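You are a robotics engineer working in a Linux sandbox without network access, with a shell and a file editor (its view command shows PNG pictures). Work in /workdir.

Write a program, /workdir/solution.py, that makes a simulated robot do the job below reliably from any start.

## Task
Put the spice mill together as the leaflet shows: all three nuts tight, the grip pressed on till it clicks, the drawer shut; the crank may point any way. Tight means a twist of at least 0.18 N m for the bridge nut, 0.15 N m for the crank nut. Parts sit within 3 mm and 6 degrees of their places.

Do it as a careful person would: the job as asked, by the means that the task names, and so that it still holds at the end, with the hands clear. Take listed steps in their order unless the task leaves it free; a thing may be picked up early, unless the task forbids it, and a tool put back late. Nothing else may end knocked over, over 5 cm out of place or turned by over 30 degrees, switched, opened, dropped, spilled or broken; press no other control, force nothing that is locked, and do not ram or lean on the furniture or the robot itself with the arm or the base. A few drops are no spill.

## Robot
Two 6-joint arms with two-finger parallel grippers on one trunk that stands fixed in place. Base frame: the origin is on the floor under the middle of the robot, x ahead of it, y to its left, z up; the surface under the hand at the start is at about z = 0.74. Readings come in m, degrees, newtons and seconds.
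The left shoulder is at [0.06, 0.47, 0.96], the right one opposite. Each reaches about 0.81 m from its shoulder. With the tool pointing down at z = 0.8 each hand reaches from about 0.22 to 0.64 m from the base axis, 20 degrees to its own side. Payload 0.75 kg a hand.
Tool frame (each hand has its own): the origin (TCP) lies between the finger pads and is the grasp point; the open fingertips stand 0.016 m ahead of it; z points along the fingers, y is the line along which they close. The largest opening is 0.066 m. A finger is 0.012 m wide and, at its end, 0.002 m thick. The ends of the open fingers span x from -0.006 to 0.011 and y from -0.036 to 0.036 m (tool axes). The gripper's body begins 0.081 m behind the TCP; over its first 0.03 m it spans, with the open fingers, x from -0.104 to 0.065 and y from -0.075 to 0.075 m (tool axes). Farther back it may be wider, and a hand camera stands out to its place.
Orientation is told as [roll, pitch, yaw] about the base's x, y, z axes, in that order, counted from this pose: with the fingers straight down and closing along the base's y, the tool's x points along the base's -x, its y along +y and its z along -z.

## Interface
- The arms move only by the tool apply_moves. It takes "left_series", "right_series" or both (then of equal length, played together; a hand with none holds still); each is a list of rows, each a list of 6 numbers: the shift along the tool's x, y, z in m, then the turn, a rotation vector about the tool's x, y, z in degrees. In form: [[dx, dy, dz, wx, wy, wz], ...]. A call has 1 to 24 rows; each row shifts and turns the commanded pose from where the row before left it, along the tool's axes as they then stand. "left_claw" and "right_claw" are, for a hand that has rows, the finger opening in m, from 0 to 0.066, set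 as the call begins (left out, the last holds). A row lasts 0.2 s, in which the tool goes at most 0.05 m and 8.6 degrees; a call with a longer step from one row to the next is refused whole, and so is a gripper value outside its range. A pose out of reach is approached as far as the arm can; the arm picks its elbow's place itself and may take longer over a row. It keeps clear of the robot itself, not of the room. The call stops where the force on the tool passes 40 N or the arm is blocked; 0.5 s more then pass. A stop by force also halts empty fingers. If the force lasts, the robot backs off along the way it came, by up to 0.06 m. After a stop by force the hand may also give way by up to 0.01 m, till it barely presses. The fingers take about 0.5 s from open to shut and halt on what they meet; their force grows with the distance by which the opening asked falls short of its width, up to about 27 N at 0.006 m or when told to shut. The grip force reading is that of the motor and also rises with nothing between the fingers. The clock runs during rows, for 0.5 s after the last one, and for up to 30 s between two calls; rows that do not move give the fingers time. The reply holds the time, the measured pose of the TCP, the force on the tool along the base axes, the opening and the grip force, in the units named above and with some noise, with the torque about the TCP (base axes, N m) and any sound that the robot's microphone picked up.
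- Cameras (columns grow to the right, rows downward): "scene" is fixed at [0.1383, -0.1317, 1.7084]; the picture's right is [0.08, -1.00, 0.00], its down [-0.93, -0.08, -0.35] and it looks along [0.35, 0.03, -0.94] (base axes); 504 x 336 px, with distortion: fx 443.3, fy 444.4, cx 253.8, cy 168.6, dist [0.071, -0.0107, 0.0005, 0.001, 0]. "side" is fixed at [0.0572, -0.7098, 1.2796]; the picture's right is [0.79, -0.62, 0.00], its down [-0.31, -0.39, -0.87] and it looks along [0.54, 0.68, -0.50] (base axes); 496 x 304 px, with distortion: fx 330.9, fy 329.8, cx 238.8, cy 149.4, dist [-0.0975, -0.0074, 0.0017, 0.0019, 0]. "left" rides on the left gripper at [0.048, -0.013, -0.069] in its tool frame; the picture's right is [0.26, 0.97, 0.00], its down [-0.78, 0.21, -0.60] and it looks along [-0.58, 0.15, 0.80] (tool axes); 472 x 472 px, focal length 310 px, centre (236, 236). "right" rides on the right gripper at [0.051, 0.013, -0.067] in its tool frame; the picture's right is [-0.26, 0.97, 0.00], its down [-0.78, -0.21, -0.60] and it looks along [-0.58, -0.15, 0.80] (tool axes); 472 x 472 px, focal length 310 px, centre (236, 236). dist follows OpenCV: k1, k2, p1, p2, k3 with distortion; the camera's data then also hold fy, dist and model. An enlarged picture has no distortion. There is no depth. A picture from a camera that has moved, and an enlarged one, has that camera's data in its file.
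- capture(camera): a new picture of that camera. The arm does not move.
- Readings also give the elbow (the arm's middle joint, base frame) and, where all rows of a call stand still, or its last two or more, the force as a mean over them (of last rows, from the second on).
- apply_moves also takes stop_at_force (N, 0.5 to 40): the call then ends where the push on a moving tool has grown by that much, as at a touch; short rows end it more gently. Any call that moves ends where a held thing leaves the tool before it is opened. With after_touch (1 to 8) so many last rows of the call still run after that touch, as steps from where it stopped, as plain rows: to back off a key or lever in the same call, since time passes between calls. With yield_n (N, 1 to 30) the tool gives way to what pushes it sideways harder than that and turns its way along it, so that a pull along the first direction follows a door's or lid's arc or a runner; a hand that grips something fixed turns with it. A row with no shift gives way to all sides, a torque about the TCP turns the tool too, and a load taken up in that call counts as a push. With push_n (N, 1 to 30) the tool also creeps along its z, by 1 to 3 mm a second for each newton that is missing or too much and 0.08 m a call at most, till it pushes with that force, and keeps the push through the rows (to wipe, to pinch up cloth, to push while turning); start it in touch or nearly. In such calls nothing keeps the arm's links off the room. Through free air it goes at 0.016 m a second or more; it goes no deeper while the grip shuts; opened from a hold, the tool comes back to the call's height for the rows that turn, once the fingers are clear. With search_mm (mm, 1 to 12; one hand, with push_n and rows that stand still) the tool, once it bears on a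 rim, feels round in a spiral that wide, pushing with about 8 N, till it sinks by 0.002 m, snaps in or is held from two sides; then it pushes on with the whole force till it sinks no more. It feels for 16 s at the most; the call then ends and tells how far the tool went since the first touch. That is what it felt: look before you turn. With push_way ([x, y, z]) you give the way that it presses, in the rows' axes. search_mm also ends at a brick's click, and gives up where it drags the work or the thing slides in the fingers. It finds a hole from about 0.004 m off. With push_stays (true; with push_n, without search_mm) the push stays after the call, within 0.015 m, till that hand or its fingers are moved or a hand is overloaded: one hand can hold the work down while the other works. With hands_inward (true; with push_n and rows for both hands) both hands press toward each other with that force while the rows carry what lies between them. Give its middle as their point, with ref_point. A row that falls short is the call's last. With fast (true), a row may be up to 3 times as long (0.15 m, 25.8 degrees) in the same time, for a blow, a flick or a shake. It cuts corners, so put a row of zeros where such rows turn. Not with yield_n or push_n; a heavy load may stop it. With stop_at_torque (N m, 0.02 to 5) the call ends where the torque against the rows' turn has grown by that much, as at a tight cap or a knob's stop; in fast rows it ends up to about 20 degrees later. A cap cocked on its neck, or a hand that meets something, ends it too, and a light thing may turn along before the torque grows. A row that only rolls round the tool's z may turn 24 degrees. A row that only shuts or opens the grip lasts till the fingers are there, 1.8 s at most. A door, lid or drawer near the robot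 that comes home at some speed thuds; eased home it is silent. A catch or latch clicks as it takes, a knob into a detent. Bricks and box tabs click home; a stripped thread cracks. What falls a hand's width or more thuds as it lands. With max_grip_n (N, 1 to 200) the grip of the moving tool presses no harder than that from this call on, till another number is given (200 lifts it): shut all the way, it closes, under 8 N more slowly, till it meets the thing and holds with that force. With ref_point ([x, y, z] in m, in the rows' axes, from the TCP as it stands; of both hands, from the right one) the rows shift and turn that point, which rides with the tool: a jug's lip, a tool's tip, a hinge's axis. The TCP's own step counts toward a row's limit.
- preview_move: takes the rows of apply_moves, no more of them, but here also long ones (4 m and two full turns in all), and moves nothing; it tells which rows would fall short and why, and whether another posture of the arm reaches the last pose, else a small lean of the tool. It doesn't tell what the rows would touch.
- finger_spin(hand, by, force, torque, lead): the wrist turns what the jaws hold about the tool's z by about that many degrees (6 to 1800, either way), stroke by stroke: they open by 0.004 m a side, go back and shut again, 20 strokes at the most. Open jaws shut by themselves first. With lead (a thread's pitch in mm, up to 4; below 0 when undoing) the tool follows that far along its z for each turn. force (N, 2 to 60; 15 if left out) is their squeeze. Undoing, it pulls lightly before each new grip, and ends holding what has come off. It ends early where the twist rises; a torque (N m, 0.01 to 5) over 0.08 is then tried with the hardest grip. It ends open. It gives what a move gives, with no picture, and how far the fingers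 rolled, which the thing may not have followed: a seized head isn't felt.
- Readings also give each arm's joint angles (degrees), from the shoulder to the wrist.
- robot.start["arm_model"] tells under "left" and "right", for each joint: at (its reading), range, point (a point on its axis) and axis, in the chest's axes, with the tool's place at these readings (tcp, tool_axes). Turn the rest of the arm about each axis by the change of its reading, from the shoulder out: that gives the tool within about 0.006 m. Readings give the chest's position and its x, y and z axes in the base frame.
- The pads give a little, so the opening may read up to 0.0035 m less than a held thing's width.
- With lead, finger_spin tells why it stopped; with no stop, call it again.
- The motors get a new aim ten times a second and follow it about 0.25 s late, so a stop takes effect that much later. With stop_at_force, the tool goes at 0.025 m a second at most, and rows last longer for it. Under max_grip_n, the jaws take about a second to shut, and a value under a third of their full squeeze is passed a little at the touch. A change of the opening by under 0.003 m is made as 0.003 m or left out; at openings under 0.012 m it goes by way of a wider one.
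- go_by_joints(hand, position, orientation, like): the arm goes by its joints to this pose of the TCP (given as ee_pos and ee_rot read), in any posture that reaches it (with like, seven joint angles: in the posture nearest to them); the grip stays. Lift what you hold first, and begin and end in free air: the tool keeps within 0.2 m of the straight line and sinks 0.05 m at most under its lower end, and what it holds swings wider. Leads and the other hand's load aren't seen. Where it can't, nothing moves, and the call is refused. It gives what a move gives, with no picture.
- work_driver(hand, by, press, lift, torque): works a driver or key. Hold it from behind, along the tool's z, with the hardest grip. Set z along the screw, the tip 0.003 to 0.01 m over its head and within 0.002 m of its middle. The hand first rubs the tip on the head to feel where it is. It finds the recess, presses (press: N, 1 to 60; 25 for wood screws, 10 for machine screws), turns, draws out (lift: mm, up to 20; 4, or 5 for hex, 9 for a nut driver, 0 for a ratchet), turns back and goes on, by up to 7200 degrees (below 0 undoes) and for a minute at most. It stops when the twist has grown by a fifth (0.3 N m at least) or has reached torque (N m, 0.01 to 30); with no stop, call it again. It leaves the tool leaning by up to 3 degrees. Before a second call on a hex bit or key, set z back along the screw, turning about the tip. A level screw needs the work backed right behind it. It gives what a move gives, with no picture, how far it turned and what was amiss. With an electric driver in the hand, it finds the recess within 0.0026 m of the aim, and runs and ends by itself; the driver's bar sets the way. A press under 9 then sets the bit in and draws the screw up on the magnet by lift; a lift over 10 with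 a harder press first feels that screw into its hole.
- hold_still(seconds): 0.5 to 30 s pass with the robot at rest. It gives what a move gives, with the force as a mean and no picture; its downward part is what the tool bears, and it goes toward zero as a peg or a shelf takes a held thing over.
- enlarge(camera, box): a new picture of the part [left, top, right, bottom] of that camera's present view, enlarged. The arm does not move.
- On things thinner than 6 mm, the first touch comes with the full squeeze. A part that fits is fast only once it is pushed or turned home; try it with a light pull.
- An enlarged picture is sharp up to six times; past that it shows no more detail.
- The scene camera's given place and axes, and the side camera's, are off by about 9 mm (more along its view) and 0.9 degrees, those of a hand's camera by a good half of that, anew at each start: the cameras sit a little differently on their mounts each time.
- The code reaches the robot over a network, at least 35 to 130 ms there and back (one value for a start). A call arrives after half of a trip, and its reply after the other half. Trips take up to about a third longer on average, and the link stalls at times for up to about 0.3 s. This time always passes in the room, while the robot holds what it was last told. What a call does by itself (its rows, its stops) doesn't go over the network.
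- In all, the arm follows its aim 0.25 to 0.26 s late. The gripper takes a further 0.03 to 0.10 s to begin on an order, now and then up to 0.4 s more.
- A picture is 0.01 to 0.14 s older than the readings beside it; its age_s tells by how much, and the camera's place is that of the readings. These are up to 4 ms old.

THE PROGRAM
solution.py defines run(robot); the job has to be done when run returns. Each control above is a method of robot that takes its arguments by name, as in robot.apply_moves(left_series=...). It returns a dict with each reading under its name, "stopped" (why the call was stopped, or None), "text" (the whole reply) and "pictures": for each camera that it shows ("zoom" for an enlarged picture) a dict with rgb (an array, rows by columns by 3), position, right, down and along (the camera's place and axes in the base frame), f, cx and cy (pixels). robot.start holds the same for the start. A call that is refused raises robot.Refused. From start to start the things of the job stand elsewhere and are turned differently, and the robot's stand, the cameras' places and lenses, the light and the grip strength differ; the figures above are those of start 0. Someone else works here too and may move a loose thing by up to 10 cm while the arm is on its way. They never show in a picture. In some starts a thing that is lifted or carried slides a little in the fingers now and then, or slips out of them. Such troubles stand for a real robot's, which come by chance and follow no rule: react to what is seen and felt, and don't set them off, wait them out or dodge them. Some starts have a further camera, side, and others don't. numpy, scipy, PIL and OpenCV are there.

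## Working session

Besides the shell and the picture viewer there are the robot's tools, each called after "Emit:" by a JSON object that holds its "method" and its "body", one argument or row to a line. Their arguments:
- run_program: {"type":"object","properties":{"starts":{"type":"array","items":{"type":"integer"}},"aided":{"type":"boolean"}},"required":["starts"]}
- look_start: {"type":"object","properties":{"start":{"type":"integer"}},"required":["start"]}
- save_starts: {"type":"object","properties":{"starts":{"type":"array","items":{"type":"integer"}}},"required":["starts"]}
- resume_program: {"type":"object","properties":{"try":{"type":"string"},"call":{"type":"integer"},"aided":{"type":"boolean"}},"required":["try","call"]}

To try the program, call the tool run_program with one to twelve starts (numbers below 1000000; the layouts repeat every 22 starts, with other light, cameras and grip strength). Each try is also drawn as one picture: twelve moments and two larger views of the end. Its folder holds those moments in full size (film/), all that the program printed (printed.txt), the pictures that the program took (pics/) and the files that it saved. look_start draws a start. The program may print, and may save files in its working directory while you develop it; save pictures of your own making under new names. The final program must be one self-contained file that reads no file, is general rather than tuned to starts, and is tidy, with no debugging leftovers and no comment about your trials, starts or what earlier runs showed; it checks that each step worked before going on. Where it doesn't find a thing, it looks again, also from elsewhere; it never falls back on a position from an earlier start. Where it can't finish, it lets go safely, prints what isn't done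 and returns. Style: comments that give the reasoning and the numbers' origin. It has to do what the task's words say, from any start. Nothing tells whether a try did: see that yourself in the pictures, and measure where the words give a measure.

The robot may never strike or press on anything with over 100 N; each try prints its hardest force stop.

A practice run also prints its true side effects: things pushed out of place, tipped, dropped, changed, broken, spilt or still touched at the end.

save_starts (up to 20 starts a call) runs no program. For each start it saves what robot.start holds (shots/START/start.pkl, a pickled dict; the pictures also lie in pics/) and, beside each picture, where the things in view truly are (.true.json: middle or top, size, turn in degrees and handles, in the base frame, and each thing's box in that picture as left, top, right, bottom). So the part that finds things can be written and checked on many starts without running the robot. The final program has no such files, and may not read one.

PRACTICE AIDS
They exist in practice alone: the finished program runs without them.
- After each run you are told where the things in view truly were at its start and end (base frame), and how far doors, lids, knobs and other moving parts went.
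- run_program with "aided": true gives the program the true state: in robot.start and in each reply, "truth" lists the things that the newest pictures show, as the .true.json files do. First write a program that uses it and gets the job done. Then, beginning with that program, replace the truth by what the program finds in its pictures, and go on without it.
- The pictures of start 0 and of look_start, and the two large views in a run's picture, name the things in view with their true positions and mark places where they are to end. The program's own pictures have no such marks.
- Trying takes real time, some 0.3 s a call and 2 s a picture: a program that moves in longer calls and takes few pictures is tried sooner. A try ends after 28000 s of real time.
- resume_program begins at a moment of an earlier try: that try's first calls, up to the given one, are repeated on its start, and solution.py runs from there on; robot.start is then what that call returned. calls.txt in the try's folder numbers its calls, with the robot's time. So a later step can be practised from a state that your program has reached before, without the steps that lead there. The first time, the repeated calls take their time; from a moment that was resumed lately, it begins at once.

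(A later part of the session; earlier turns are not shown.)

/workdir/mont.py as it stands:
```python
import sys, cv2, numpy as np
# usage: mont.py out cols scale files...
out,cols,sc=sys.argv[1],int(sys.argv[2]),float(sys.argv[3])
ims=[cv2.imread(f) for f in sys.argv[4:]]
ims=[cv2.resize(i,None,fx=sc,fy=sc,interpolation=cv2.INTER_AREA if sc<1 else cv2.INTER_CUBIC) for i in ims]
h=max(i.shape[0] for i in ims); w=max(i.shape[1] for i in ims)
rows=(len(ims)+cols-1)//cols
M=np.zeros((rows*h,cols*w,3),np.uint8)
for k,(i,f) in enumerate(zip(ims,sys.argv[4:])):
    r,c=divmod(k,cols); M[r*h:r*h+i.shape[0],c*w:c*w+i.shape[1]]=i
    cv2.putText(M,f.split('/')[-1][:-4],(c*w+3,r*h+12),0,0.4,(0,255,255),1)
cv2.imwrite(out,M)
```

View /workdir/runs/040_start16/film.png

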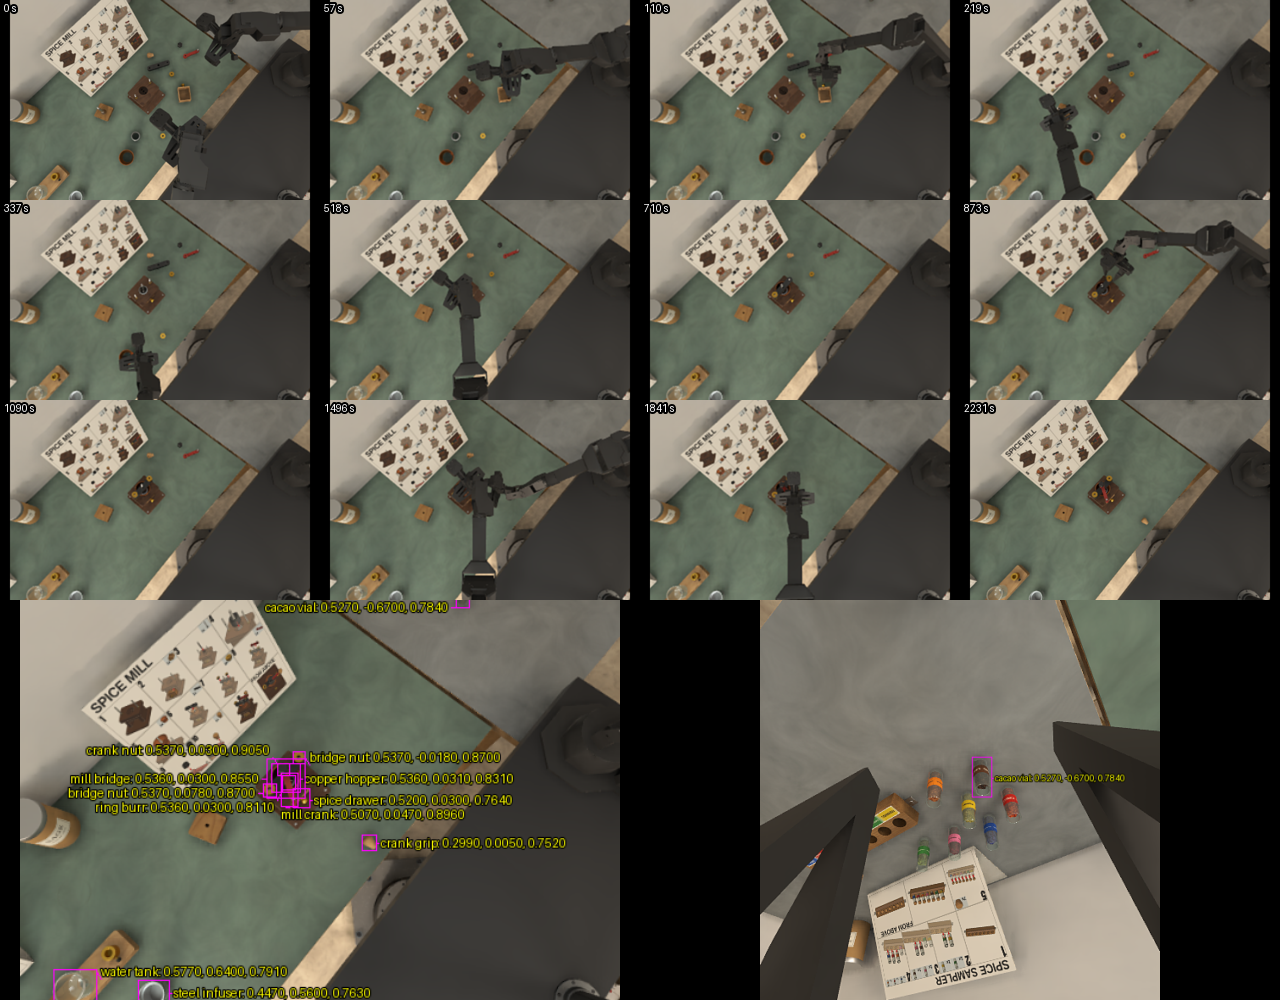

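```bash
cd /workdir/runs/040_start16; ls d09[5-9]* d10[0-3]* d07[6-9]* d05[4-6]*; awk '$1>=545 && $1<=566' moves.txt | cut -c1-330; echo; awk '$1>=960 && $1<=984' moves.txt | cut -c1-300
```

```text
d0544_mill.jpg
d0545_nut.jpg
d0775_cap.jpg
d0777_cap.jpg
d0789_cap.jpg
d0795_crank.jpg
d0795_mill.jpg
d0954_cap.jpg
d0954_mill.jpg
d0968_cap.jpg
d0968_mill.jpg
d0972_cap.jpg
d0972_mill.jpg
d0981_crank.jpg
d0981_mill.jpg
d0987_grip.jpg
d0989_grip.jpg
d1006_grip.jpg
d1012_crank.jpg
d1012_mill.jpg
d1013_grip.jpg
546 749.4 apply r 2 [ 1.5  0.8  1.3  0.4 -0.3 -0.3] {} -> [0.5381, -0.0246, 0.8905] [2.2, -38.4, 90.9] F [1.8, 0.7, 4.3] T [-0.18, 0.04, 0.05] w 0.0246 27.3 
547 750.6 apply r 3 [-3.3 -0.3 -3.9  0.4 -0.5 -0.1] {} -> [0.538, -0.0247, 0.8906] [2.1, -38.8, 90.8] F [5.3, 3.0, 2.4] T [-0.14, 0.06, 0.09] w 0.0246 27.0 
548 751.8 apply r 3 [-3.4 -0.4 -3.7  0.2 -0.1 -0.2] {} -> [0.538, -0.0246, 0.8906] [2.1, -38.7, 90.8] F [2.9, 0.8, -3.0] T [0.01, -0.05, 0.0] w 0.0246 26.6 
549 753.1 apply r 3 [-3.3 -0.4 -3.8  0.2 -0.2 -0.2] {} -> [0.5374, -0.0248, 0.8923] [2.3, -38.7, 90.6] F [6.7, 4.5, -0.8] T [-0.05, 0.07, 0.02] w 0.0246 27.3 
550 754.1 apply r 2 [-2.  -1.1 -2.   0.3 -0.2 -0.3] {} -> [0.5382, -0.0238, 0.8954] [2.0, -39.1, 90.8] F [5.3, 3.3, -0.5] T [-0.06, 0.05, 0.06] w 0.0246 27.4 
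551 754.9 apply r 1 [ 0.5 -0.3 -0.4  0.1  0.2 -0.1] {} -> [0.5387, -0.0242, 0.8963] [1.7, -39.0, 91.0] F [5.2, 4.0, -0.2] T [-0.02, 0.06, 0.08] w 0.0246 28.2 
552 756.1 apply r 3 [ 2.   0.   2.2 -0.   0.1  0. ] {} -> [0.5389, -0.0247, 0.8939] [1.6, -38.9, 91.0] F [6.3, 3.5, -0.8] T [-0.07, 0.07, 0.05] w 0.0246 26.8 
553 757.3 apply r 3 [ 1.6  0.2  2.6 -0.1 -0.   0. ] {} -> [0.5379, -0.0245, 0.8904] [1.6, -38.8, 90.9] F [2.1, 0.5, -3.3] T [-0.02, 0.16, 0.04] w 0.0246 26.9 
554 758.5 apply r 3 [ 1.7 -0.8  2.4 -0.2 -0.2 -0.1] {} -> [0.5379, -0.0244, 0.8911] [1.5, -38.9, 91.2] F [-1.5, -2.2, -1.4] T [-0.02, -0.08, -0.04] w 0.0246 27.3 
555 759.7 apply r 3 [ 1.8 -0.8  2.4 -0.1 -0.1  0.2] {} -> [0.5395, -0.0234, 0.8958] [1.0, -39.4, 91.5] F [-2.3, -2.0, -1.2] T [-0.03, -0.05, -0.02] w 0.0246 26.9 
556 760.9 apply r 3 [ 1.9 -0.1  2.3  0.  -0.   0. ] {} -> [0.5401, -0.0225, 0.8971] [0.7, -39.6, 91.7] F [-0.3, 0.0, 0.2] T [-0.05, 0.05, 0.03] w 0.0246 27.3 
557 762.1 apply r 3 [ 1.9 -0.1  2.3  0.  -0.   0. ] {} -> [0.5402, -0.0222, 0.8953] [0.4, -39.7, 91.9] F [1.2, 1.4, -0.2] T [-0.09, 0.03, 0.02] w 0.0246 26.7 
558 763.3 apply r 3 [ 1.9 -0.   2.3  0.  -0.   0. ] {} -> [0.5411, -0.0221, 0.8949] [0.2, -39.9, 92.1] F [-0.8, 0.1, 0.3] T [-0.04, 0.08, 0.04] w 0.0246 26.8 
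559 764.6 apply r 3 [ 1.9 -0.   2.3  0.  -0.   0. ] {} -> [0.5412, -0.0219, 0.8935] [0.2, -39.9, 92.1] F [-1.0, -0.2, 0.5] T [-0.1, 0.04, 0.04] w 0.0246 27.1 
560 765.8 apply r 3 [ 1.9 -0.   2.3  0.  -0.   0. ] {} -> [0.5421, -0.0209, 0.8926] [0.1, -40.3, 91.9] F [1.0, -1.0, 5.1] T [-0.09, 0.11, 0.08] w 0.0246 27.0 
561 770.8 apply r 24 [ 2.3  3.5 -2.   0.  -0.   0. ] {} -> [0.5379, -0.024, 0.8909] [0.2, -40.7, 91.3] F [-0.9, 0.3, -1.3] T [0.08, -0.09, -0.1] w 0.0244 27.5 {'stopped': 'stopped in row 22 (right hand): the force on the tool passed its limit at 40 N (the readings are from after the stop); the commanded pose is now the measured 
562 772.0 apply r 3 [ 1.9 -0.   2.3  0.  -0.   0. ] {} -> [0.5379, -0.024, 0.8909] [0.2, -40.7, 91.3] F [0.5, 1.0, -0.3] T [-0.04, -0.01, -0.08] w 0.0244 26.7 
563 773.2 apply r 3 [ 1.9 -0.   2.3  0.  -0.   0. ] {} -> [0.538, -0.024, 0.8909] [0.2, -40.7, 91.3] F [-4.5, -2.7, 0.7] T [-0.03, 0.07, -0.01] w 0.0244 26.6 
564 774.4 apply r 3 [ 1.9 -0.   2.3  0.  -0.   0. ] {} -> [0.538, -0.024, 0.8908] [0.2, -40.7, 91.3] F [-4.6, -3.7, 2.5] T [-0.12, 0.15, 0.05] w 0.0244 27.1 
565 776.7 apply r 8 [ 2.8  0.1  2.8 21.1  1.6 25.2] {} -> [0.5382, -0.0238, 0.8865] [0.6, -39.4, 58.6] F [-6.6, -8.0, 10.6] T [-0.06, 0.33, 0.03] w 0.0244 27.3 
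566 777.9 apply r 3 [-6.3  0.1 -7.8 -0.   0.  -0. ] {} -> [0.538, -0.0241, 0.8866] [0.5, -39.3, 58.3] F [-0.2, -0.3, 2.3] T [0.25, -0.03, -0.02] w 0.0244 26.8 

960 1558.3 apply l 4 [-4.1 -1.8 -6.   1.1 -0.4 -0.2] {} -> [0.5339, 0.0312, 0.9143] [1.1, -29.0, -2.0] F [3.2, -3.4, -1.1] T [0.04, -0.02, 0.0] w 0.0424 0.0 
961 1559.5 apply l 3 [-3.   0.8 -4.2  0.3 -0.3 -0.4] {} -> [0.5338, 0.0308, 0.9184] [0.6, -29.2, -1.8] F [0.6, -1.7, -1.6] T [-0.04, -0.05, -0.03] w 0.0424 0.1 
962 1565.6 apply l 15 [ 2.6  6.5  4.7 42.5 -1.1 72.6] {'fast': np.False_, 'stop_at_torque': 0.22, 'left_claw': 0.0} -> [0.5369, 0.0351, 0.9294] [0.1, -31.8, -85.0] F [-4.8, 2.9, -1.6] T [0.02, -0.04, 0.18] w 0.0231 26.9 
963 1569.0 apply l 13 [  5.1  -4.   10.  -42.    2.3 -72.4] {'fast': True, 'left_claw': 0.042} -> [0.5358, 0.0302, 0.9273] [0.2, -30.4, -2.2] F [1.4, -0.6, 0.4] T [0.03, 0.08, 0.03] w 0.0422 0.1 
964 1570.4 apply l 4 [ 4.3  1.6  4.8 -0.7  1.1 -0.5] {} -> [0.5341, 0.0327, 0.9176] [0.8, -29.2, -1.7] F [-3.1, 4.4, -0.6] T [-0.01, 0.0, -0.03] w 0.0422 0.0 
965 1573.7 apply l 15 [ 0.2  5.9  6.1 42.5 -1.3 72.7] {'fast': np.False_, 'stop_at_torque': 0.22, 'left_claw': 0.0} -> [0.5371, 0.0325, 0.9162] [-0.8, -30.4, -32.3] F [-1.1, 1.5, 0.0] T [-0.16, -0.09, -0.01] w 0.0233 27.4 {'stopped': 'stopped in row 9 (left hand): the torque grew by the amount asked
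966 1576.6 apply l 10 [  0.6  -2.3  -2.7 -16.5   1.2 -26.8] {'fast': True, 'left_claw': 0.042} -> [0.5349, 0.0303, 0.9268] [-0.2, -30.0, -1.0] F [0.2, -1.1, 0.9] T [0.05, 0.07, 0.02] w 0.0424 0.1 
967 1578.0 apply l 4 [ 3.3  1.5  5.  -0.5  0.7  0.5] {} -> [0.5339, 0.0327, 0.9162] [1.2, -29.2, -1.5] F [-4.2, 4.8, -0.9] T [-0.05, 0.01, -0.02] w 0.0424 0.0 
969 1580.2 apply l 15 [ 0.4  6.   6.1 42.5 -1.9 72.6] {'fast': np.False_, 'stop_at_torque': 0.22, 'left_claw': 0.0} -> [0.5342, 0.0325, 0.9183] [0.4, -29.8, -8.2] F [-3.5, 3.6, -1.5] T [-0.12, -0.08, 0.0] w 0.0233 27.1 {'stopped': 'stopped in row 6 (left hand): the torque grew by the amount asked; t
970 1583.0 apply l 8 [-0.5 -0.6  0.3 -3.5  0.5 -5.8] {'fast': True, 'left_claw': 0.042} -> [0.5363, 0.0309, 0.925] [0.2, -29.9, -1.4] F [1.2, -0.7, 1.3] T [-0.01, 0.08, 0.03] w 0.0424 0.1 
971 1584.2 apply l 3 [ 3.9  0.9  3.2 -0.3  0.6  0.2] {} -> [0.5351, 0.0322, 0.9191] [0.8, -29.4, -1.6] F [1.2, -1.0, 0.5] T [0.04, 0.0, 0.04] w 0.0424 0.0 
973 1587.1 apply l 10 [ -5.4  -0.2 -55.4   0.    0.    0.1] {} -> [0.5115, 0.032, 0.9464] [2.4, -28.1, -2.3] F [1.3, -2.6, -1.2] T [-0.04, -0.06, -0.02] w 0.0424 0.1 
974 1589.7 apply l 10 [ -5.2   0.  -55.5   0.    0.    0.1] {} -> [0.4891, 0.0308, 0.9978] [2.5, -28.0, -2.4] F [1.1, -1.3, -1.4] T [-0.06, -0.03, -0.01] w 0.0424 0.0 
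975 1594.9 apply l 23 [ 81.6 587.9 -76.5  -3.1  26.7 -19.3] {} -> [0.3001, 0.5631, 1.1321] [-2.3, -3.4, 20.1] F [2.5, 0.0, 0.8] T [0.05, -0.09, 0.0] w 0.0424 0.0 
976 1596.2 apply r 2 [0. 0. 0. 0. 0. 0.] {'right_claw': 0.04} -> [0.4855, -0.0047, 0.8953] [0.0, -69.9, 28.6] F [-0.3, 0.6, 1.5] T [0.03, -0.03, -0.04] w 0.0399 0.2 
977 1597.6 apply r 4 [-12.8  -0.2  -4.9   0.    0.1   0. ] {} -> [0.4846, -0.0055, 0.8963] [-1.3, -69.0, 29.8] F [0.7, 0.3, -2.7] T [0.01, -0.08, -0.1] w 0.0399 0.0 
978 1599.0 apply r 4 [-13.4   0.   -4.   -0.1  -0.8   0.4] {} -> [0.485, -0.005, 0.9117] [0.1, -69.6, 28.5] F [1.7, 2.9, -1.5] T [0.02, -0.08, -0.04] w 0.0399 0.1 
979 1600.4 apply r 4 [-12.9  -0.4  -4.5   0.1  -0.1  -0. ] {} -> [0.486, -0.0071, 0.9217] [-0.9, -69.3, 29.0] F [0.1, -0.2, -1.1] T [0.02, -0.11, -0.01] w 0.0399 0.1 
980 1601.8 apply r 4 [-13.    1.7  -4.7  -0.4  -0.3   0.2] {} -> [0.4856, -0.0058, 0.9348] [-0.1, -69.5, 28.5] F [-0.5, 0.2, -1.1] T [0.0, -0.11, -0.04] w 0.0399 0.1 
982 1603.1 hold_ l 1 [0. 0. 0. 0. 0. 0.] {'seconds': 0.5} -> [0.299, 0.5624, 1.1316] [-2.4, -3.2, 20.1] F [1.7, 0.3, 1.2] T [0.07, -0.01, 0.03] w 0.0424 0.1 
982 1603.1 hold_ r 1 [0. 0. 0. 0. 0. 0.] {'seconds': 0.5} -> [0.4856, -0.0058, 0.9356] [0.1, -69.6, 28.3] F [0.1, 0.8, -2.5] T [0.02, -0.07, -0.08] w 0.0399 0.0 
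983 1605.3 apply r 3 [-20.6  -0.3  -8.1   0.1   0.2   0. ] {'right_claw': 0.066} -> [0.4857, -0.0068, 0.9564] [-0.2, -69.5, 28.4] F [0.2, 0.5, -2.6] T [0.03, -0.07, -0.06] w 0.0657 0.0 
984 1609.7 apply r 19 [  -3.4 -210.9   60.   -20.5   21.2  -32.8] {'right_claw': 0.066} -> [0.6323, -0.1738, 0.9686] [3.3, -46.2, 55.9] F [-3.4, -1.0, -0.2] T [-0.06, -0.1, -0.07] w 0.0657 0.1 
```

```bash
cd /workdir/runs/040_start16; python ../../mont.py /tmp/m.jpg 3 0.55 d0972_cap.jpg d0981_crank.jpg d1012_crank.jpg d1013_grip.jpg d0544_mill.jpg d0545_nut.jpg; ls d10* d11*| head -30; awk '$1>=530 && $1<=546' moves.txt | cut -c1-250; grep -n -A28 "see 545" printed.txt | cut -c1-160
```

```text
d1006_grip.jpg
d1012_crank.jpg
d1012_mill.jpg
d1013_grip.jpg
d1052_crank.jpg
d1052_mill.jpg
d1053_grip.jpg
d1090_grip.jpg
d1104_grip.jpg
d1106_grip.jpg
d1117_grip.jpg
d1123_crank.jpg
d1123_mill.jpg
d1124_grip.jpg
d1171_crank.jpg
d1171_mill.jpg
d1172_grip.jpg
530 727.1 apply r 2 [ 1.5 -0.1  1.6 -0.1  0.3  0.2] {} -> [0.5019, -0.144, 0.7614] [-2.1, -37.6, -29.4] F [-0.2, -2.8, 0.8] T [-0.07, 0.01, -0.03] w 0.0416 0.0 
531 728.1 apply r 2 [ 1.7 -1.3  0.2  0.2  0.1  0.1] {} -> [0.5022, -0.1431, 0.761] [-1.4, -37.6, -30.0] F [1.1, -0.4, 0.5] T [-0.12, 0.04, -0.07] w 0.0416 0.0 
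532 729.1 apply r 2 [ 1.3 -2.2  0.1  0.5  0.1 -0.3] {} -> [0.5008, -0.144, 0.76] [-1.7, -37.3, -30.0] F [0.2, -0.3, 0.3] T [0.04, -0.05, 0.03] w 0.0416 0.1 
533 730.3 apply r 2 [0. 0. 0. 0. 0. 0.] {'max_grip_n': 200, 'right_claw': 0.0} -> [0.4997, -0.1444, 0.7597] [-2.1, -37.5, -29.9] F [-0.3, -0.7, 0.7] T [0.06, 0.02, 0.07] w 0.0246 27.2 
534 731.7 apply r 4 [ -8.3  -0.4 -11.1  -0.    0.1  -0. ] {} -> [0.4976, -0.147, 0.7597] [-3.6, -37.2, -29.0] F [3.5, 2.1, -1.9] T [0.04, -0.02, 0.06] w 0.0246 27.2 
535 733.3 apply r 4 [ -8.7   2.7 -10.9  -1.   -0.2   0.7] {} -> [0.4974, -0.1457, 0.7717] [-3.0, -37.0, -29.3] F [1.8, 2.6, -2.6] T [-0.05, 0.05, -0.03] w 0.0246 27.1 
536 734.7 apply r 4 [ -9.2   1.8 -10.5  -0.6  -0.4   0.5] {} -> [0.5, -0.144, 0.7848] [-1.8, -37.4, -30.1] F [2.9, 1.9, -2.6] T [0.07, -0.02, 0.05] w 0.0246 27.7 
537 736.1 apply r 4 [ -8.   -0.8 -11.4   0.2   0.1  -0.2] {} -> [0.5006, -0.1442, 0.7995] [-1.9, -37.6, -29.9] F [2.9, 1.8, -1.9] T [0.08, -0.02, 0.04] w 0.0246 27.4 
539 738.8 apply r 6 [ -89.9   -3.9 -120.1   -0.3    0.8   -0.4] {} -> [0.4969, -0.1464, 0.9459] [-2.9, -36.9, -29.0] F [1.0, -0.1, -1.6] T [0.01, -0.06, 0.07] w 0.0246 27.2 
540 744.0 apply r 23 [ -60.8   67.8    4.9  -47.1   -0.9 -117.3] {} -> [0.5283, -0.0298, 0.9707] [0.7, -39.3, 92.1] F [-4.4, -3.2, -0.9] T [-0.01, -0.03, -0.04] w 0.0246 26.9 
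541 745.4 apply r 4 [ 27.3 -11.5  41.7  -0.5   0.7   0.7] {} -> [0.5387, -0.0252, 0.9243] [1.8, -38.9, 91.5] F [-2.7, -1.5, 0.0] T [-0.1, 0.03, 0.03] w 0.0246 27.0 
542 746.6 apply r 3 [ 8.7 -0.7 12.6  0.3  0.3  0.3] {} -> [0.5418, -0.0246, 0.9115] [1.2, -38.9, 91.1] F [0.0, -0.2, 0.2] T [-0.08, 0.04, 0.0] w 0.0246 26.9 
543 747.8 apply r 3 [ 5.7  2.6  8.2 -0.6  0.3  0. ] {} -> [0.5388, -0.024, 0.8973] [2.4, -38.5, 90.7] F [-2.9, -2.6, -0.4] T [-0.02, 0.02, 0.0] w 0.0246 26.8 
546 749.4 apply r 2 [ 1.5  0.8  1.3  0.4 -0.3 -0.3] {} -> [0.5381, -0.0246, 0.8905] [2.2, -38.4, 90.9] F [1.8, 0.7, 4.3] T [-0.18, 0.04, 0.05] w 0.0246 27.3 
68:   see 545 nut 0.94 n364 d [-0.   -0.16 -0.07 -0.06  0.01 -0.06]
69-    sink [-0.45 -0.18 -5.42 -0.53  0.35  0.18] 0 [1.8 0.7 4.3]
70-    sink [ 0.31 -0.37  7.98 -0.04 -0.12 -0.07] 0.6 [ 6.3  3.5 -0.8]
71-    sink [-0.74 -0.23  4.47 -0.14 -0.13 -0.16] 0.1 [ 2.1  0.5 -3.3]
72-    sink [-0.72 -0.12  5.16 -0.05 -0.2   0.08] 3.8 [-1.5 -2.2 -1.4]
73-    sink [ 0.9   0.91  9.87  0.46 -0.57  0.06] 11.5 [-2.3 -2.  -1.2]
74-    sink [ 1.51  1.82 11.18  0.67 -0.8   0.07] 15.8 [-0.3  0.   0.2]
75-    sink [ 1.59  2.08  9.37  0.76 -1.03  0.09] 17.0 [ 1.2  1.4 -0.2]
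76-    sink [ 2.49  2.17  8.95  0.95 -1.17  0.17] 19.6 [-0.8  0.1  0.3]
77-    sink [ 2.58  2.36  7.55  0.95 -1.18  0.17] 21.2 [-1.  -0.2  0.5]
78-    sink [ 3.45  3.34  6.62  1.35 -1.24 -0.09] 23.2 [ 1.  -1.   5.1]
79-   ! 561 {'stopped': 'stopped in row 22 (right hand): the force on the tool passed its limit at 40 N (the readings are from after the stop); the commanded po
80-    wiggle [-0.91 -0.03  4.79  1.7  -1.18 -0.57] 21.4 [-0.9  0.3 -1.3]
81-    sink [-0.91 -0.03  4.79  1.7  -1.18 -0.57] 24.4 [ 0.5  1.  -0.3]
82-    sink [-0.81 -0.02  4.79  1.7  -1.18 -0.57] 27.4 [-4.5 -2.7  0.7]
83-    sink [-0.81 -0.02  4.69  1.7  -1.18 -0.57] 30.3 [-4.6 -3.7  2.5]
84-  LEFT nut 8 4.7 [-0.81 -0.02  4.69  1.7  -1.18 -0.57]
85-    first turn [ 0.61  0.62 -0.41] [-6.6 -8.  10.6]
86-    pull [-0.24 -0.23  0.16 -0.1  -0.02 -0.35] [-0.2 -0.3  2.3]
87-    pull [-1.32 -0.94  0.81 -0.71  0.28 -0.41] [ 11.1  10.4 -14.4]
88-    stroke -96.0 [ 1.2 -0.7  0.5] [0.22 0.04 0.06] 24.6
89-   see 579 mill 0.79 n168 d [-0.45 -0.24  0.7   0.23 -0.05 -0.08]
90-   see 579 nut 0.89 n99 d [-0.08 -0.5   0.46  0.03 -0.09  0.  ]
91-  HEIGHT nut 0 5.74 0.89 [-0.07 -0.49  6.2 ] False 96 0
92-    stroke -96.0 [-0.2 -2.1 -0.1] [ 0.2  -0.01  0.01] 24.6
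93-    stroke -96.0 [-1.8 -2.  -0.2] [0.11 0.02 0.03] 24.8
94-    stroke -96.0 [ 2.2 -0.9 -0.3] [ 0.2  -0.03  0.05] 25.0
95-    stroke -96.0 [-5.7 -6.7  1.3] [0.13 0.04 0.04] 24.6
96-   see 593 mill 0.81 n160 d [-0.27  0.01  0.89  0.29 -0.09 -0.06]
```

View /tmp/m.jpg

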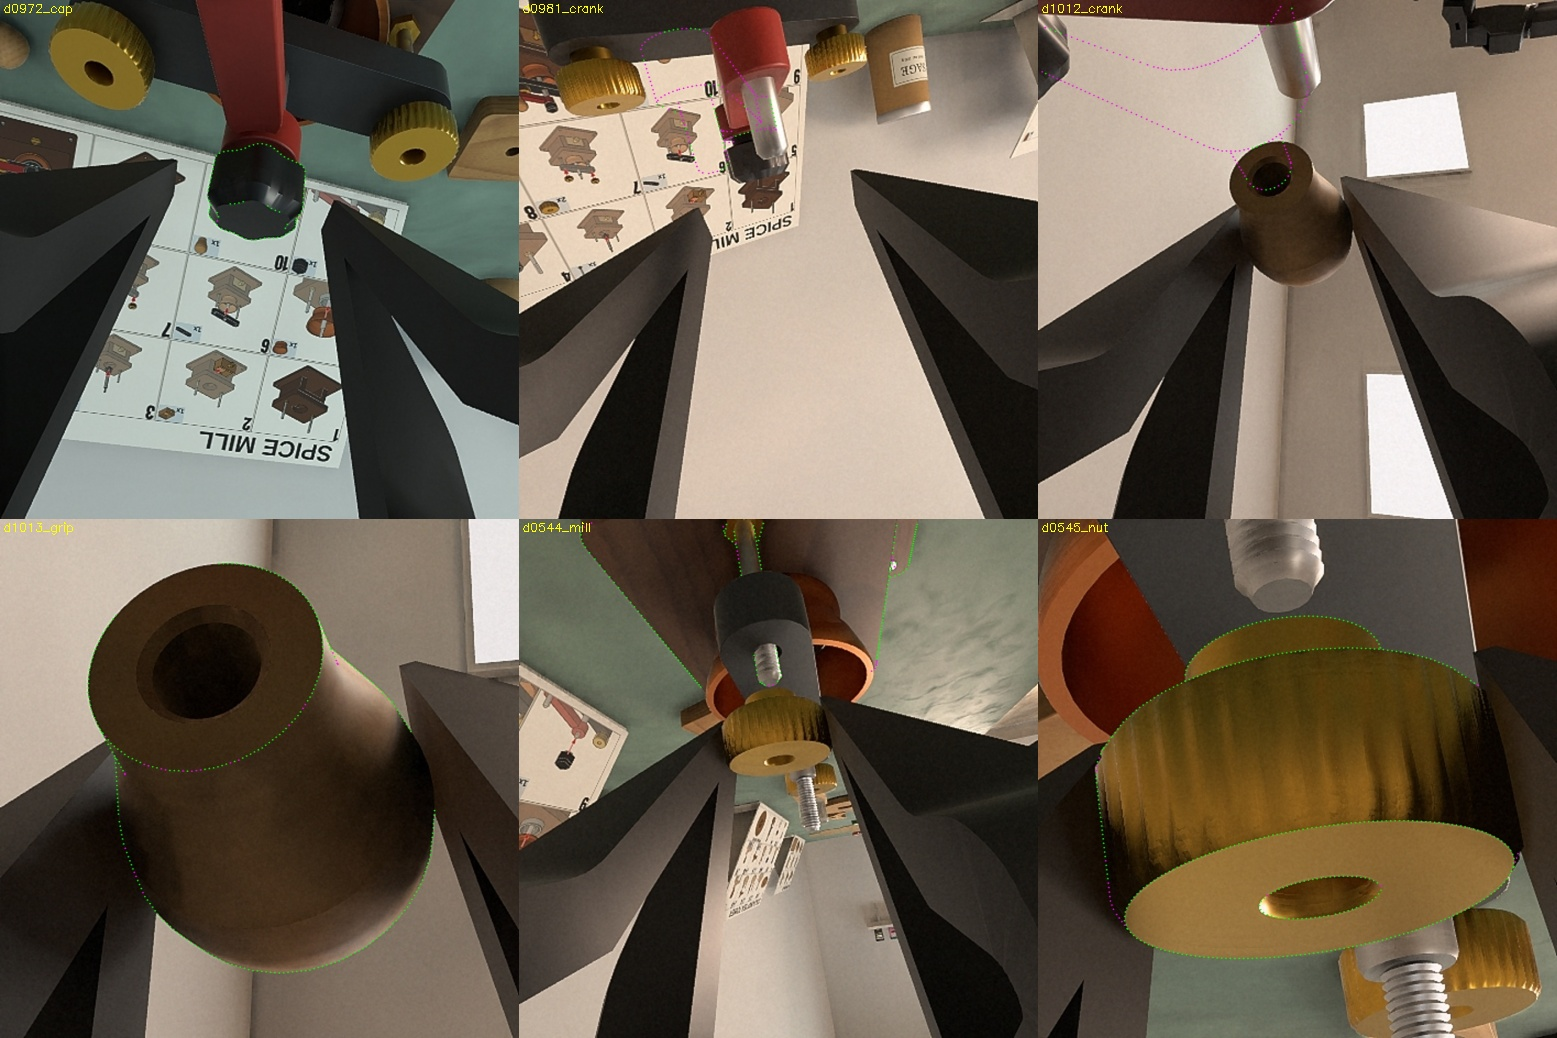

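```bash
cd /workdir; sed -n 60,160p src/20_vision.py; cat src/50_survey.py | sed -n 1,60p
```

```text
        keep[keep] = ~self.hidden(points[keep], [(shape, M), *others, *self.blockers])
        along = along[e[keep]] / norm(along[e[keep]], axis=1)[:, None]
        return points[keep], np.c_[along[:, 1], -along[:, 0]]

    def nearest_edges(self, u, normals, reach):
        """How far along each normal the likeliest edge lies, and how clear it is (0 to 1)."""
        steps = np.arange(-reach - 2, reach + 3, dtype=np.float32)
        line = u[:, None] + steps[None, :, None] * normals[:, None]
        colour = 0
        for aside in (-1.2, 0, 1.2):
            at = (line + aside * normals[:, None, ::-1] * [-1, 1]).astype(np.float32)
            colour = colour + cv2.remap(self.image, at[..., 0], at[..., 1], cv2.INTER_LINEAR,
                                        borderMode=cv2.BORDER_REPLICATE) / 3
        change = colour[:, 2:] - colour[:, :-2]
        grey = change.mean(2, keepdims=True)
        # A change of hue counts for more than one of brightness, which shadows also make.
        strength = np.sqrt(grey[..., 0] ** 2 + 3 * ((change - grey) ** 2).sum(2))
        before, here, after = strength[:, :-2], strength[:, 1:-1], strength[:, 2:]
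        peak = (here >= before) & (here > after)
        offset = steps[2:-2] + np.where(peak, 0.5 * (before - after) / np.minimum(before - 2 * here + after, -1e-6), 0)
        contrast = here / (colour[:, 2:-2].mean(2) + 20)
        clear = peak * np.clip((contrast - 0.02) / 0.12, 0, 1) * (1 + np.minimum(contrast, 1)) / 1.3
        best = np.arange(len(u)), (clear * np.exp(-0.5 * (offset / (0.6 * reach)) ** 2)).argmax(1)
        return offset[best], np.minimum(clear[best], 1)

    def edge_maps(self, step):
        """How well an edge of each of eight directions fits at every step-th pixel; 0 on average by chance."""
        if step not in self.maps:
            small = cv2.GaussianBlur(self.image, (0, 0), 0.6 * step)[::step, ::step]
            grey = small.mean(2, keepdims=True)
            channels = np.concatenate([grey, 1.7 * (small - grey)], 2)
            gx, gy = (cv2.Sobel(channels, cv2.CV_32F, *d) / 4 / (grey + 20) for d in ((1, 0), (0, 1)))
            xx, xy, yy = (gx * gx).sum(2), (gx * gy).sum(2), (gy * gy).sum(2)
            strength, angle = np.clip((np.sqrt(xx + yy) - 0.03) / 0.15, 0, 1), 0.5 * np.arctan2(2 * xy, xx - yy)
            maps = [strength * (np.cos(angle - i * np.pi / 8) ** 8 - 0.27) / 0.73 for i in range(8)]
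            self.maps[step] = np.pad(np.float32(maps), ((0, 0), (BORDER, BORDER), (BORDER, BORDER)))
        return self.maps[step]

    def slide(self, shape, M, reach, others=(), step=2):
        """Slides a shape across the picture by up to reach (mm).  Gives the best match and the pose there."""
        points, normals = self.outline(shape, M, others, 6)
        if len(points) < 8:
            return 0.0, M
        scale = ((points - self.camera[:3, 3]) @ self.camera[:3, 2]).mean() / self.f
        r, maps = min(int(reach / scale / step) + 1, BORDER - 1), self.edge_maps(step)
        match = np.zeros((2 * r + 1, 2 * r + 1), np.float32)
        directions = np.round(np.arctan2(normals[:, 1], normals[:, 0]) / (np.pi / 8)).astype(int) % 8
        for (x, y), i in zip(np.round(self.pixels(points) / step).astype(int) + BORDER - r, directions):
            match += maps[i, y:y + 2 * r + 1, x:x + 2 * r + 1]
        y, x = np.unravel_index(match.argmax(), match.shape)
        return match.max() / len(points), shift(*(self.camera[:3, :2] @ [x - r, y - r] * step * scale)) @ M


class Fit:
    """A pose that was found; the share of the edges that were seen there, their number, and the pose's weight."""

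    def __init__(self, M, score, count, weight):
        self.pose, self.score, self.count, self.weight = M, score, count, weight


def fit(sights, start, expected, sigma, frame, others=(), reaches=(10, 6, 4, 3, 2, 2)):
    """Fits one pose to sights: (view, shape, the shape's offset from that pose).

    The pose is held toward the expected one; sigma is its spread along and about the axes of frame.
    """
    M, prior = start, np.diag(1 / np.asarray(sigma, float) ** 2)
    for reach in reaches:
        slopes, offsets, clears = [], [], []
        for view, shape, offset in sights:
            points, normals = view.outline(shape, M @ offset, others)
            if len(points):
                found, clear = view.nearest_edges(view.pixels(points), normals, reach)
                p = apply(inv(view.camera), points)
                slope = np.c_[normals, -(normals * p[:, :2]).sum(1) / p[:, 2]] * view.f / p[:, 2:]
                slope = slope @ view.camera[:3, :3].T @ frame[:3, :3]
                slopes.append(np.c_[slope, np.radians(np.cross(apply(inv(frame), points), slope))])
                offsets.append(found)
                clears.append(clear)
        if not slopes:
            return Fit(M, 0.0, 0, np.zeros((6, 6)))
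        J, found, clear = np.vstack(slopes), np.concatenate(offsets), np.concatenate(clears)
        strayed = to_vector(inv(frame) @ M @ inv(expected) @ frame)
        # A wide search also takes wrong edges, so it is trusted less.
        trust = min(1.0, (3 / reach) ** 2)
        w = clear * trust
        for _ in range(8):
            weight = J.T @ (J * w[:, None])
            step = np.linalg.solve(weight + prior, J.T @ (w * found) - prior @ strayed)
            rest = found - J @ step
            w = clear * trust / (1 + (rest / (0.25 * reach)) ** 2) ** 2
        M = frame @ from_vector(step) @ inv(frame) @ M
    return Fit(M, float((clear * (abs(rest) < 1)).mean()), len(rest), weight)


def locate(view, shape, expected, sigma, frame=None, others=(), guesses=None, reach=None, keep=2):
    """Finds a shape in one view: slides each guess into place, then fits the best of them."""
    frame = pose(None, apply(expected, shape.middle)) if frame is None else frame
    reach = 3 * max(sigma[:3]) if reach is None else reach
    slid = sorted((view.slide(shape, M, reach, others) for M in guesses or [expected]), key=lambda s: -s[0])
    fits = [fit([(view, shape, np.eye(4))], M, expected, sigma, frame, others) for _, M in slid[:keep]]
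    return max(fits, key=lambda f: f.score)
# ---------------------------------------------------------------------------------------------------------------
# Searching a whole picture: colour proposes places, the edge fit confirms them
# ---------------------------------------------------------------------------------------------------------------

TABLE_Z, TABLE_EDGE = 740, 200      # in the base frame; the stand's plate comes up to that edge

# Tints as log(red / green), log(blue / green) and log(brightness), each less the mat's, and their spreads.
# Taken against the mat they hardly depend on the light or the camera.
WOOD, BLACK = ((0.39, -0.28, -0.1), (0.12, 0.14, 0.6)), ((0.13, 0.12, -0.65), (0.09, 0.09, 0.4))
STEEL = (0.08, 0.08, -0.4), (0.09, 0.09, 0.8)
TINTS = {'mill': ((0.41, -0.12, -0.5), (0.12, 0.1, 0.5)), 'block': WOOD, 'drawer': WOOD, 'grip': WOOD,
         'hopper': ((0.7, -0.63, -0.9), (0.22, 0.35, 0.7)), 'crank': ((1.0, 0.02, -0.3), (0.3, 0.18, 0.7)),
         'nut': ((0.3, -0.75, 0), (0.17, 0.3, 0.8)), 'ring': STEEL, 'spindle': STEEL, 'bridge': BLACK, 'cap': BLACK}
# After how many degrees an upright thing looks the same again, and in what steps its heading is tried.
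TURNS = {'mill': (360, 12), 'block': (90, 10), 'drawer': (360, 10), 'bridge': (180, 6), 'crank': (360, 8),
         'grip': (1, 20), 'cap': (60, 20), 'hopper': (1, 15), 'ring': (1, 20), 'nut': (1, 20), 'spindle': (1, 5)}
# The tilts (about y, then about x) in which a thing can lie: the faces of its convex hull that are under its
# weight.  The first is how it is best taken from.
RESTS = {'mill': [(0, 0)], 'block': [(0, 0)], 'spindle': [(95.4, 0)], 'grip': [(75.2, 0), (0, 0)],
         'drawer': [(0, 0), (180, 0), (90, 0), (0, 90), (0, -90)], 'bridge': [(0, 0), (0, 90)],
         'crank': [(0, 0), (170, 0), (0, 90), (0, -90)], 'ring': [(0, 0), (90, 0), (180, 0)],
         'hopper': [(0, 0), (78.4, 0), (180, 0)], 'nut': [(0, 0), (44, 0), (90, 0), (180, 0)],
         'cap': [(0, 0), (38, 0), (90, 0), (180, 0)]}
LEAFLET_LEAN = turn(1, 30)


def resting(kind, pitch, roll):
    """A thing so tilted on the table, its middle over the origin."""
    shape, M = SHAPES[kind], turn(1, pitch) @ turn(0, roll)
    return shift(*-apply(M, shape.middle)[:2], -apply(M, shape.points)[:, 2].min()) @ M


def period(kind, M):
    """After how many degrees about the vertical a thing at a pose looks the same again."""
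    return TURNS[kind][0] if abs(M[2, 2]) > 0.9 else 360


def mosaic(robot, corners):
    """One sharp picture without distortion of the scene within some corners (base frame), joined from enlargements."""
    lens = robot.start['pictures']['scene']
    p = apply(inv(camera_pose(lens)), corners)
    p = p[:, :2] / p[:, 2:]
    r2, (k1, k2) = (p ** 2).sum(1, keepdims=True), lens.get('dist', (0, 0))[:2]
    u = p * (1 + k1 * r2 + k2 * r2 ** 2) * lens['f'] + (lens['cx'], lens['cy'])
    wanted = cv2.convexHull(u.astype(np.float32))
    size = np.array(lens['rgb'].shape[1::-1])
    tile = size // 4                    # four times enlarged, a pixel is about 0.7 mm
    last = np.clip(u.max(0) - tile, 0, size - tile)
    first = np.clip(u.min(0), 0, last)
    counts = np.ceil((last - first) / (tile - 8)).astype(int) + 1
    tiles = []
    for x in np.linspace(first[0], last[0], counts[0]).astype(int):
        for y in np.linspace(first[1], last[1], counts[1]).astype(int):
            if cv2.intersectConvexConvex(wanted, np.float32(oblong(x, x + tile[0], y, y + tile[1])))[0] > 0:
                box = [int(v) for v in (x, y, x + tile[0], y + tile[1])]
                tiles.append(robot.enlarge(camera='scene', box=box)['pictures']['zoom'])
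    f = tiles[0]['f']
    spans = np.array([[(np.array(corner) - (t['cx'], t['cy'])) * f / t['f']
                       for corner in ((0, 0), t['rgb'].shape[1::-1])] for t in tiles])
    origin = spans[:, 0].min(0)
```

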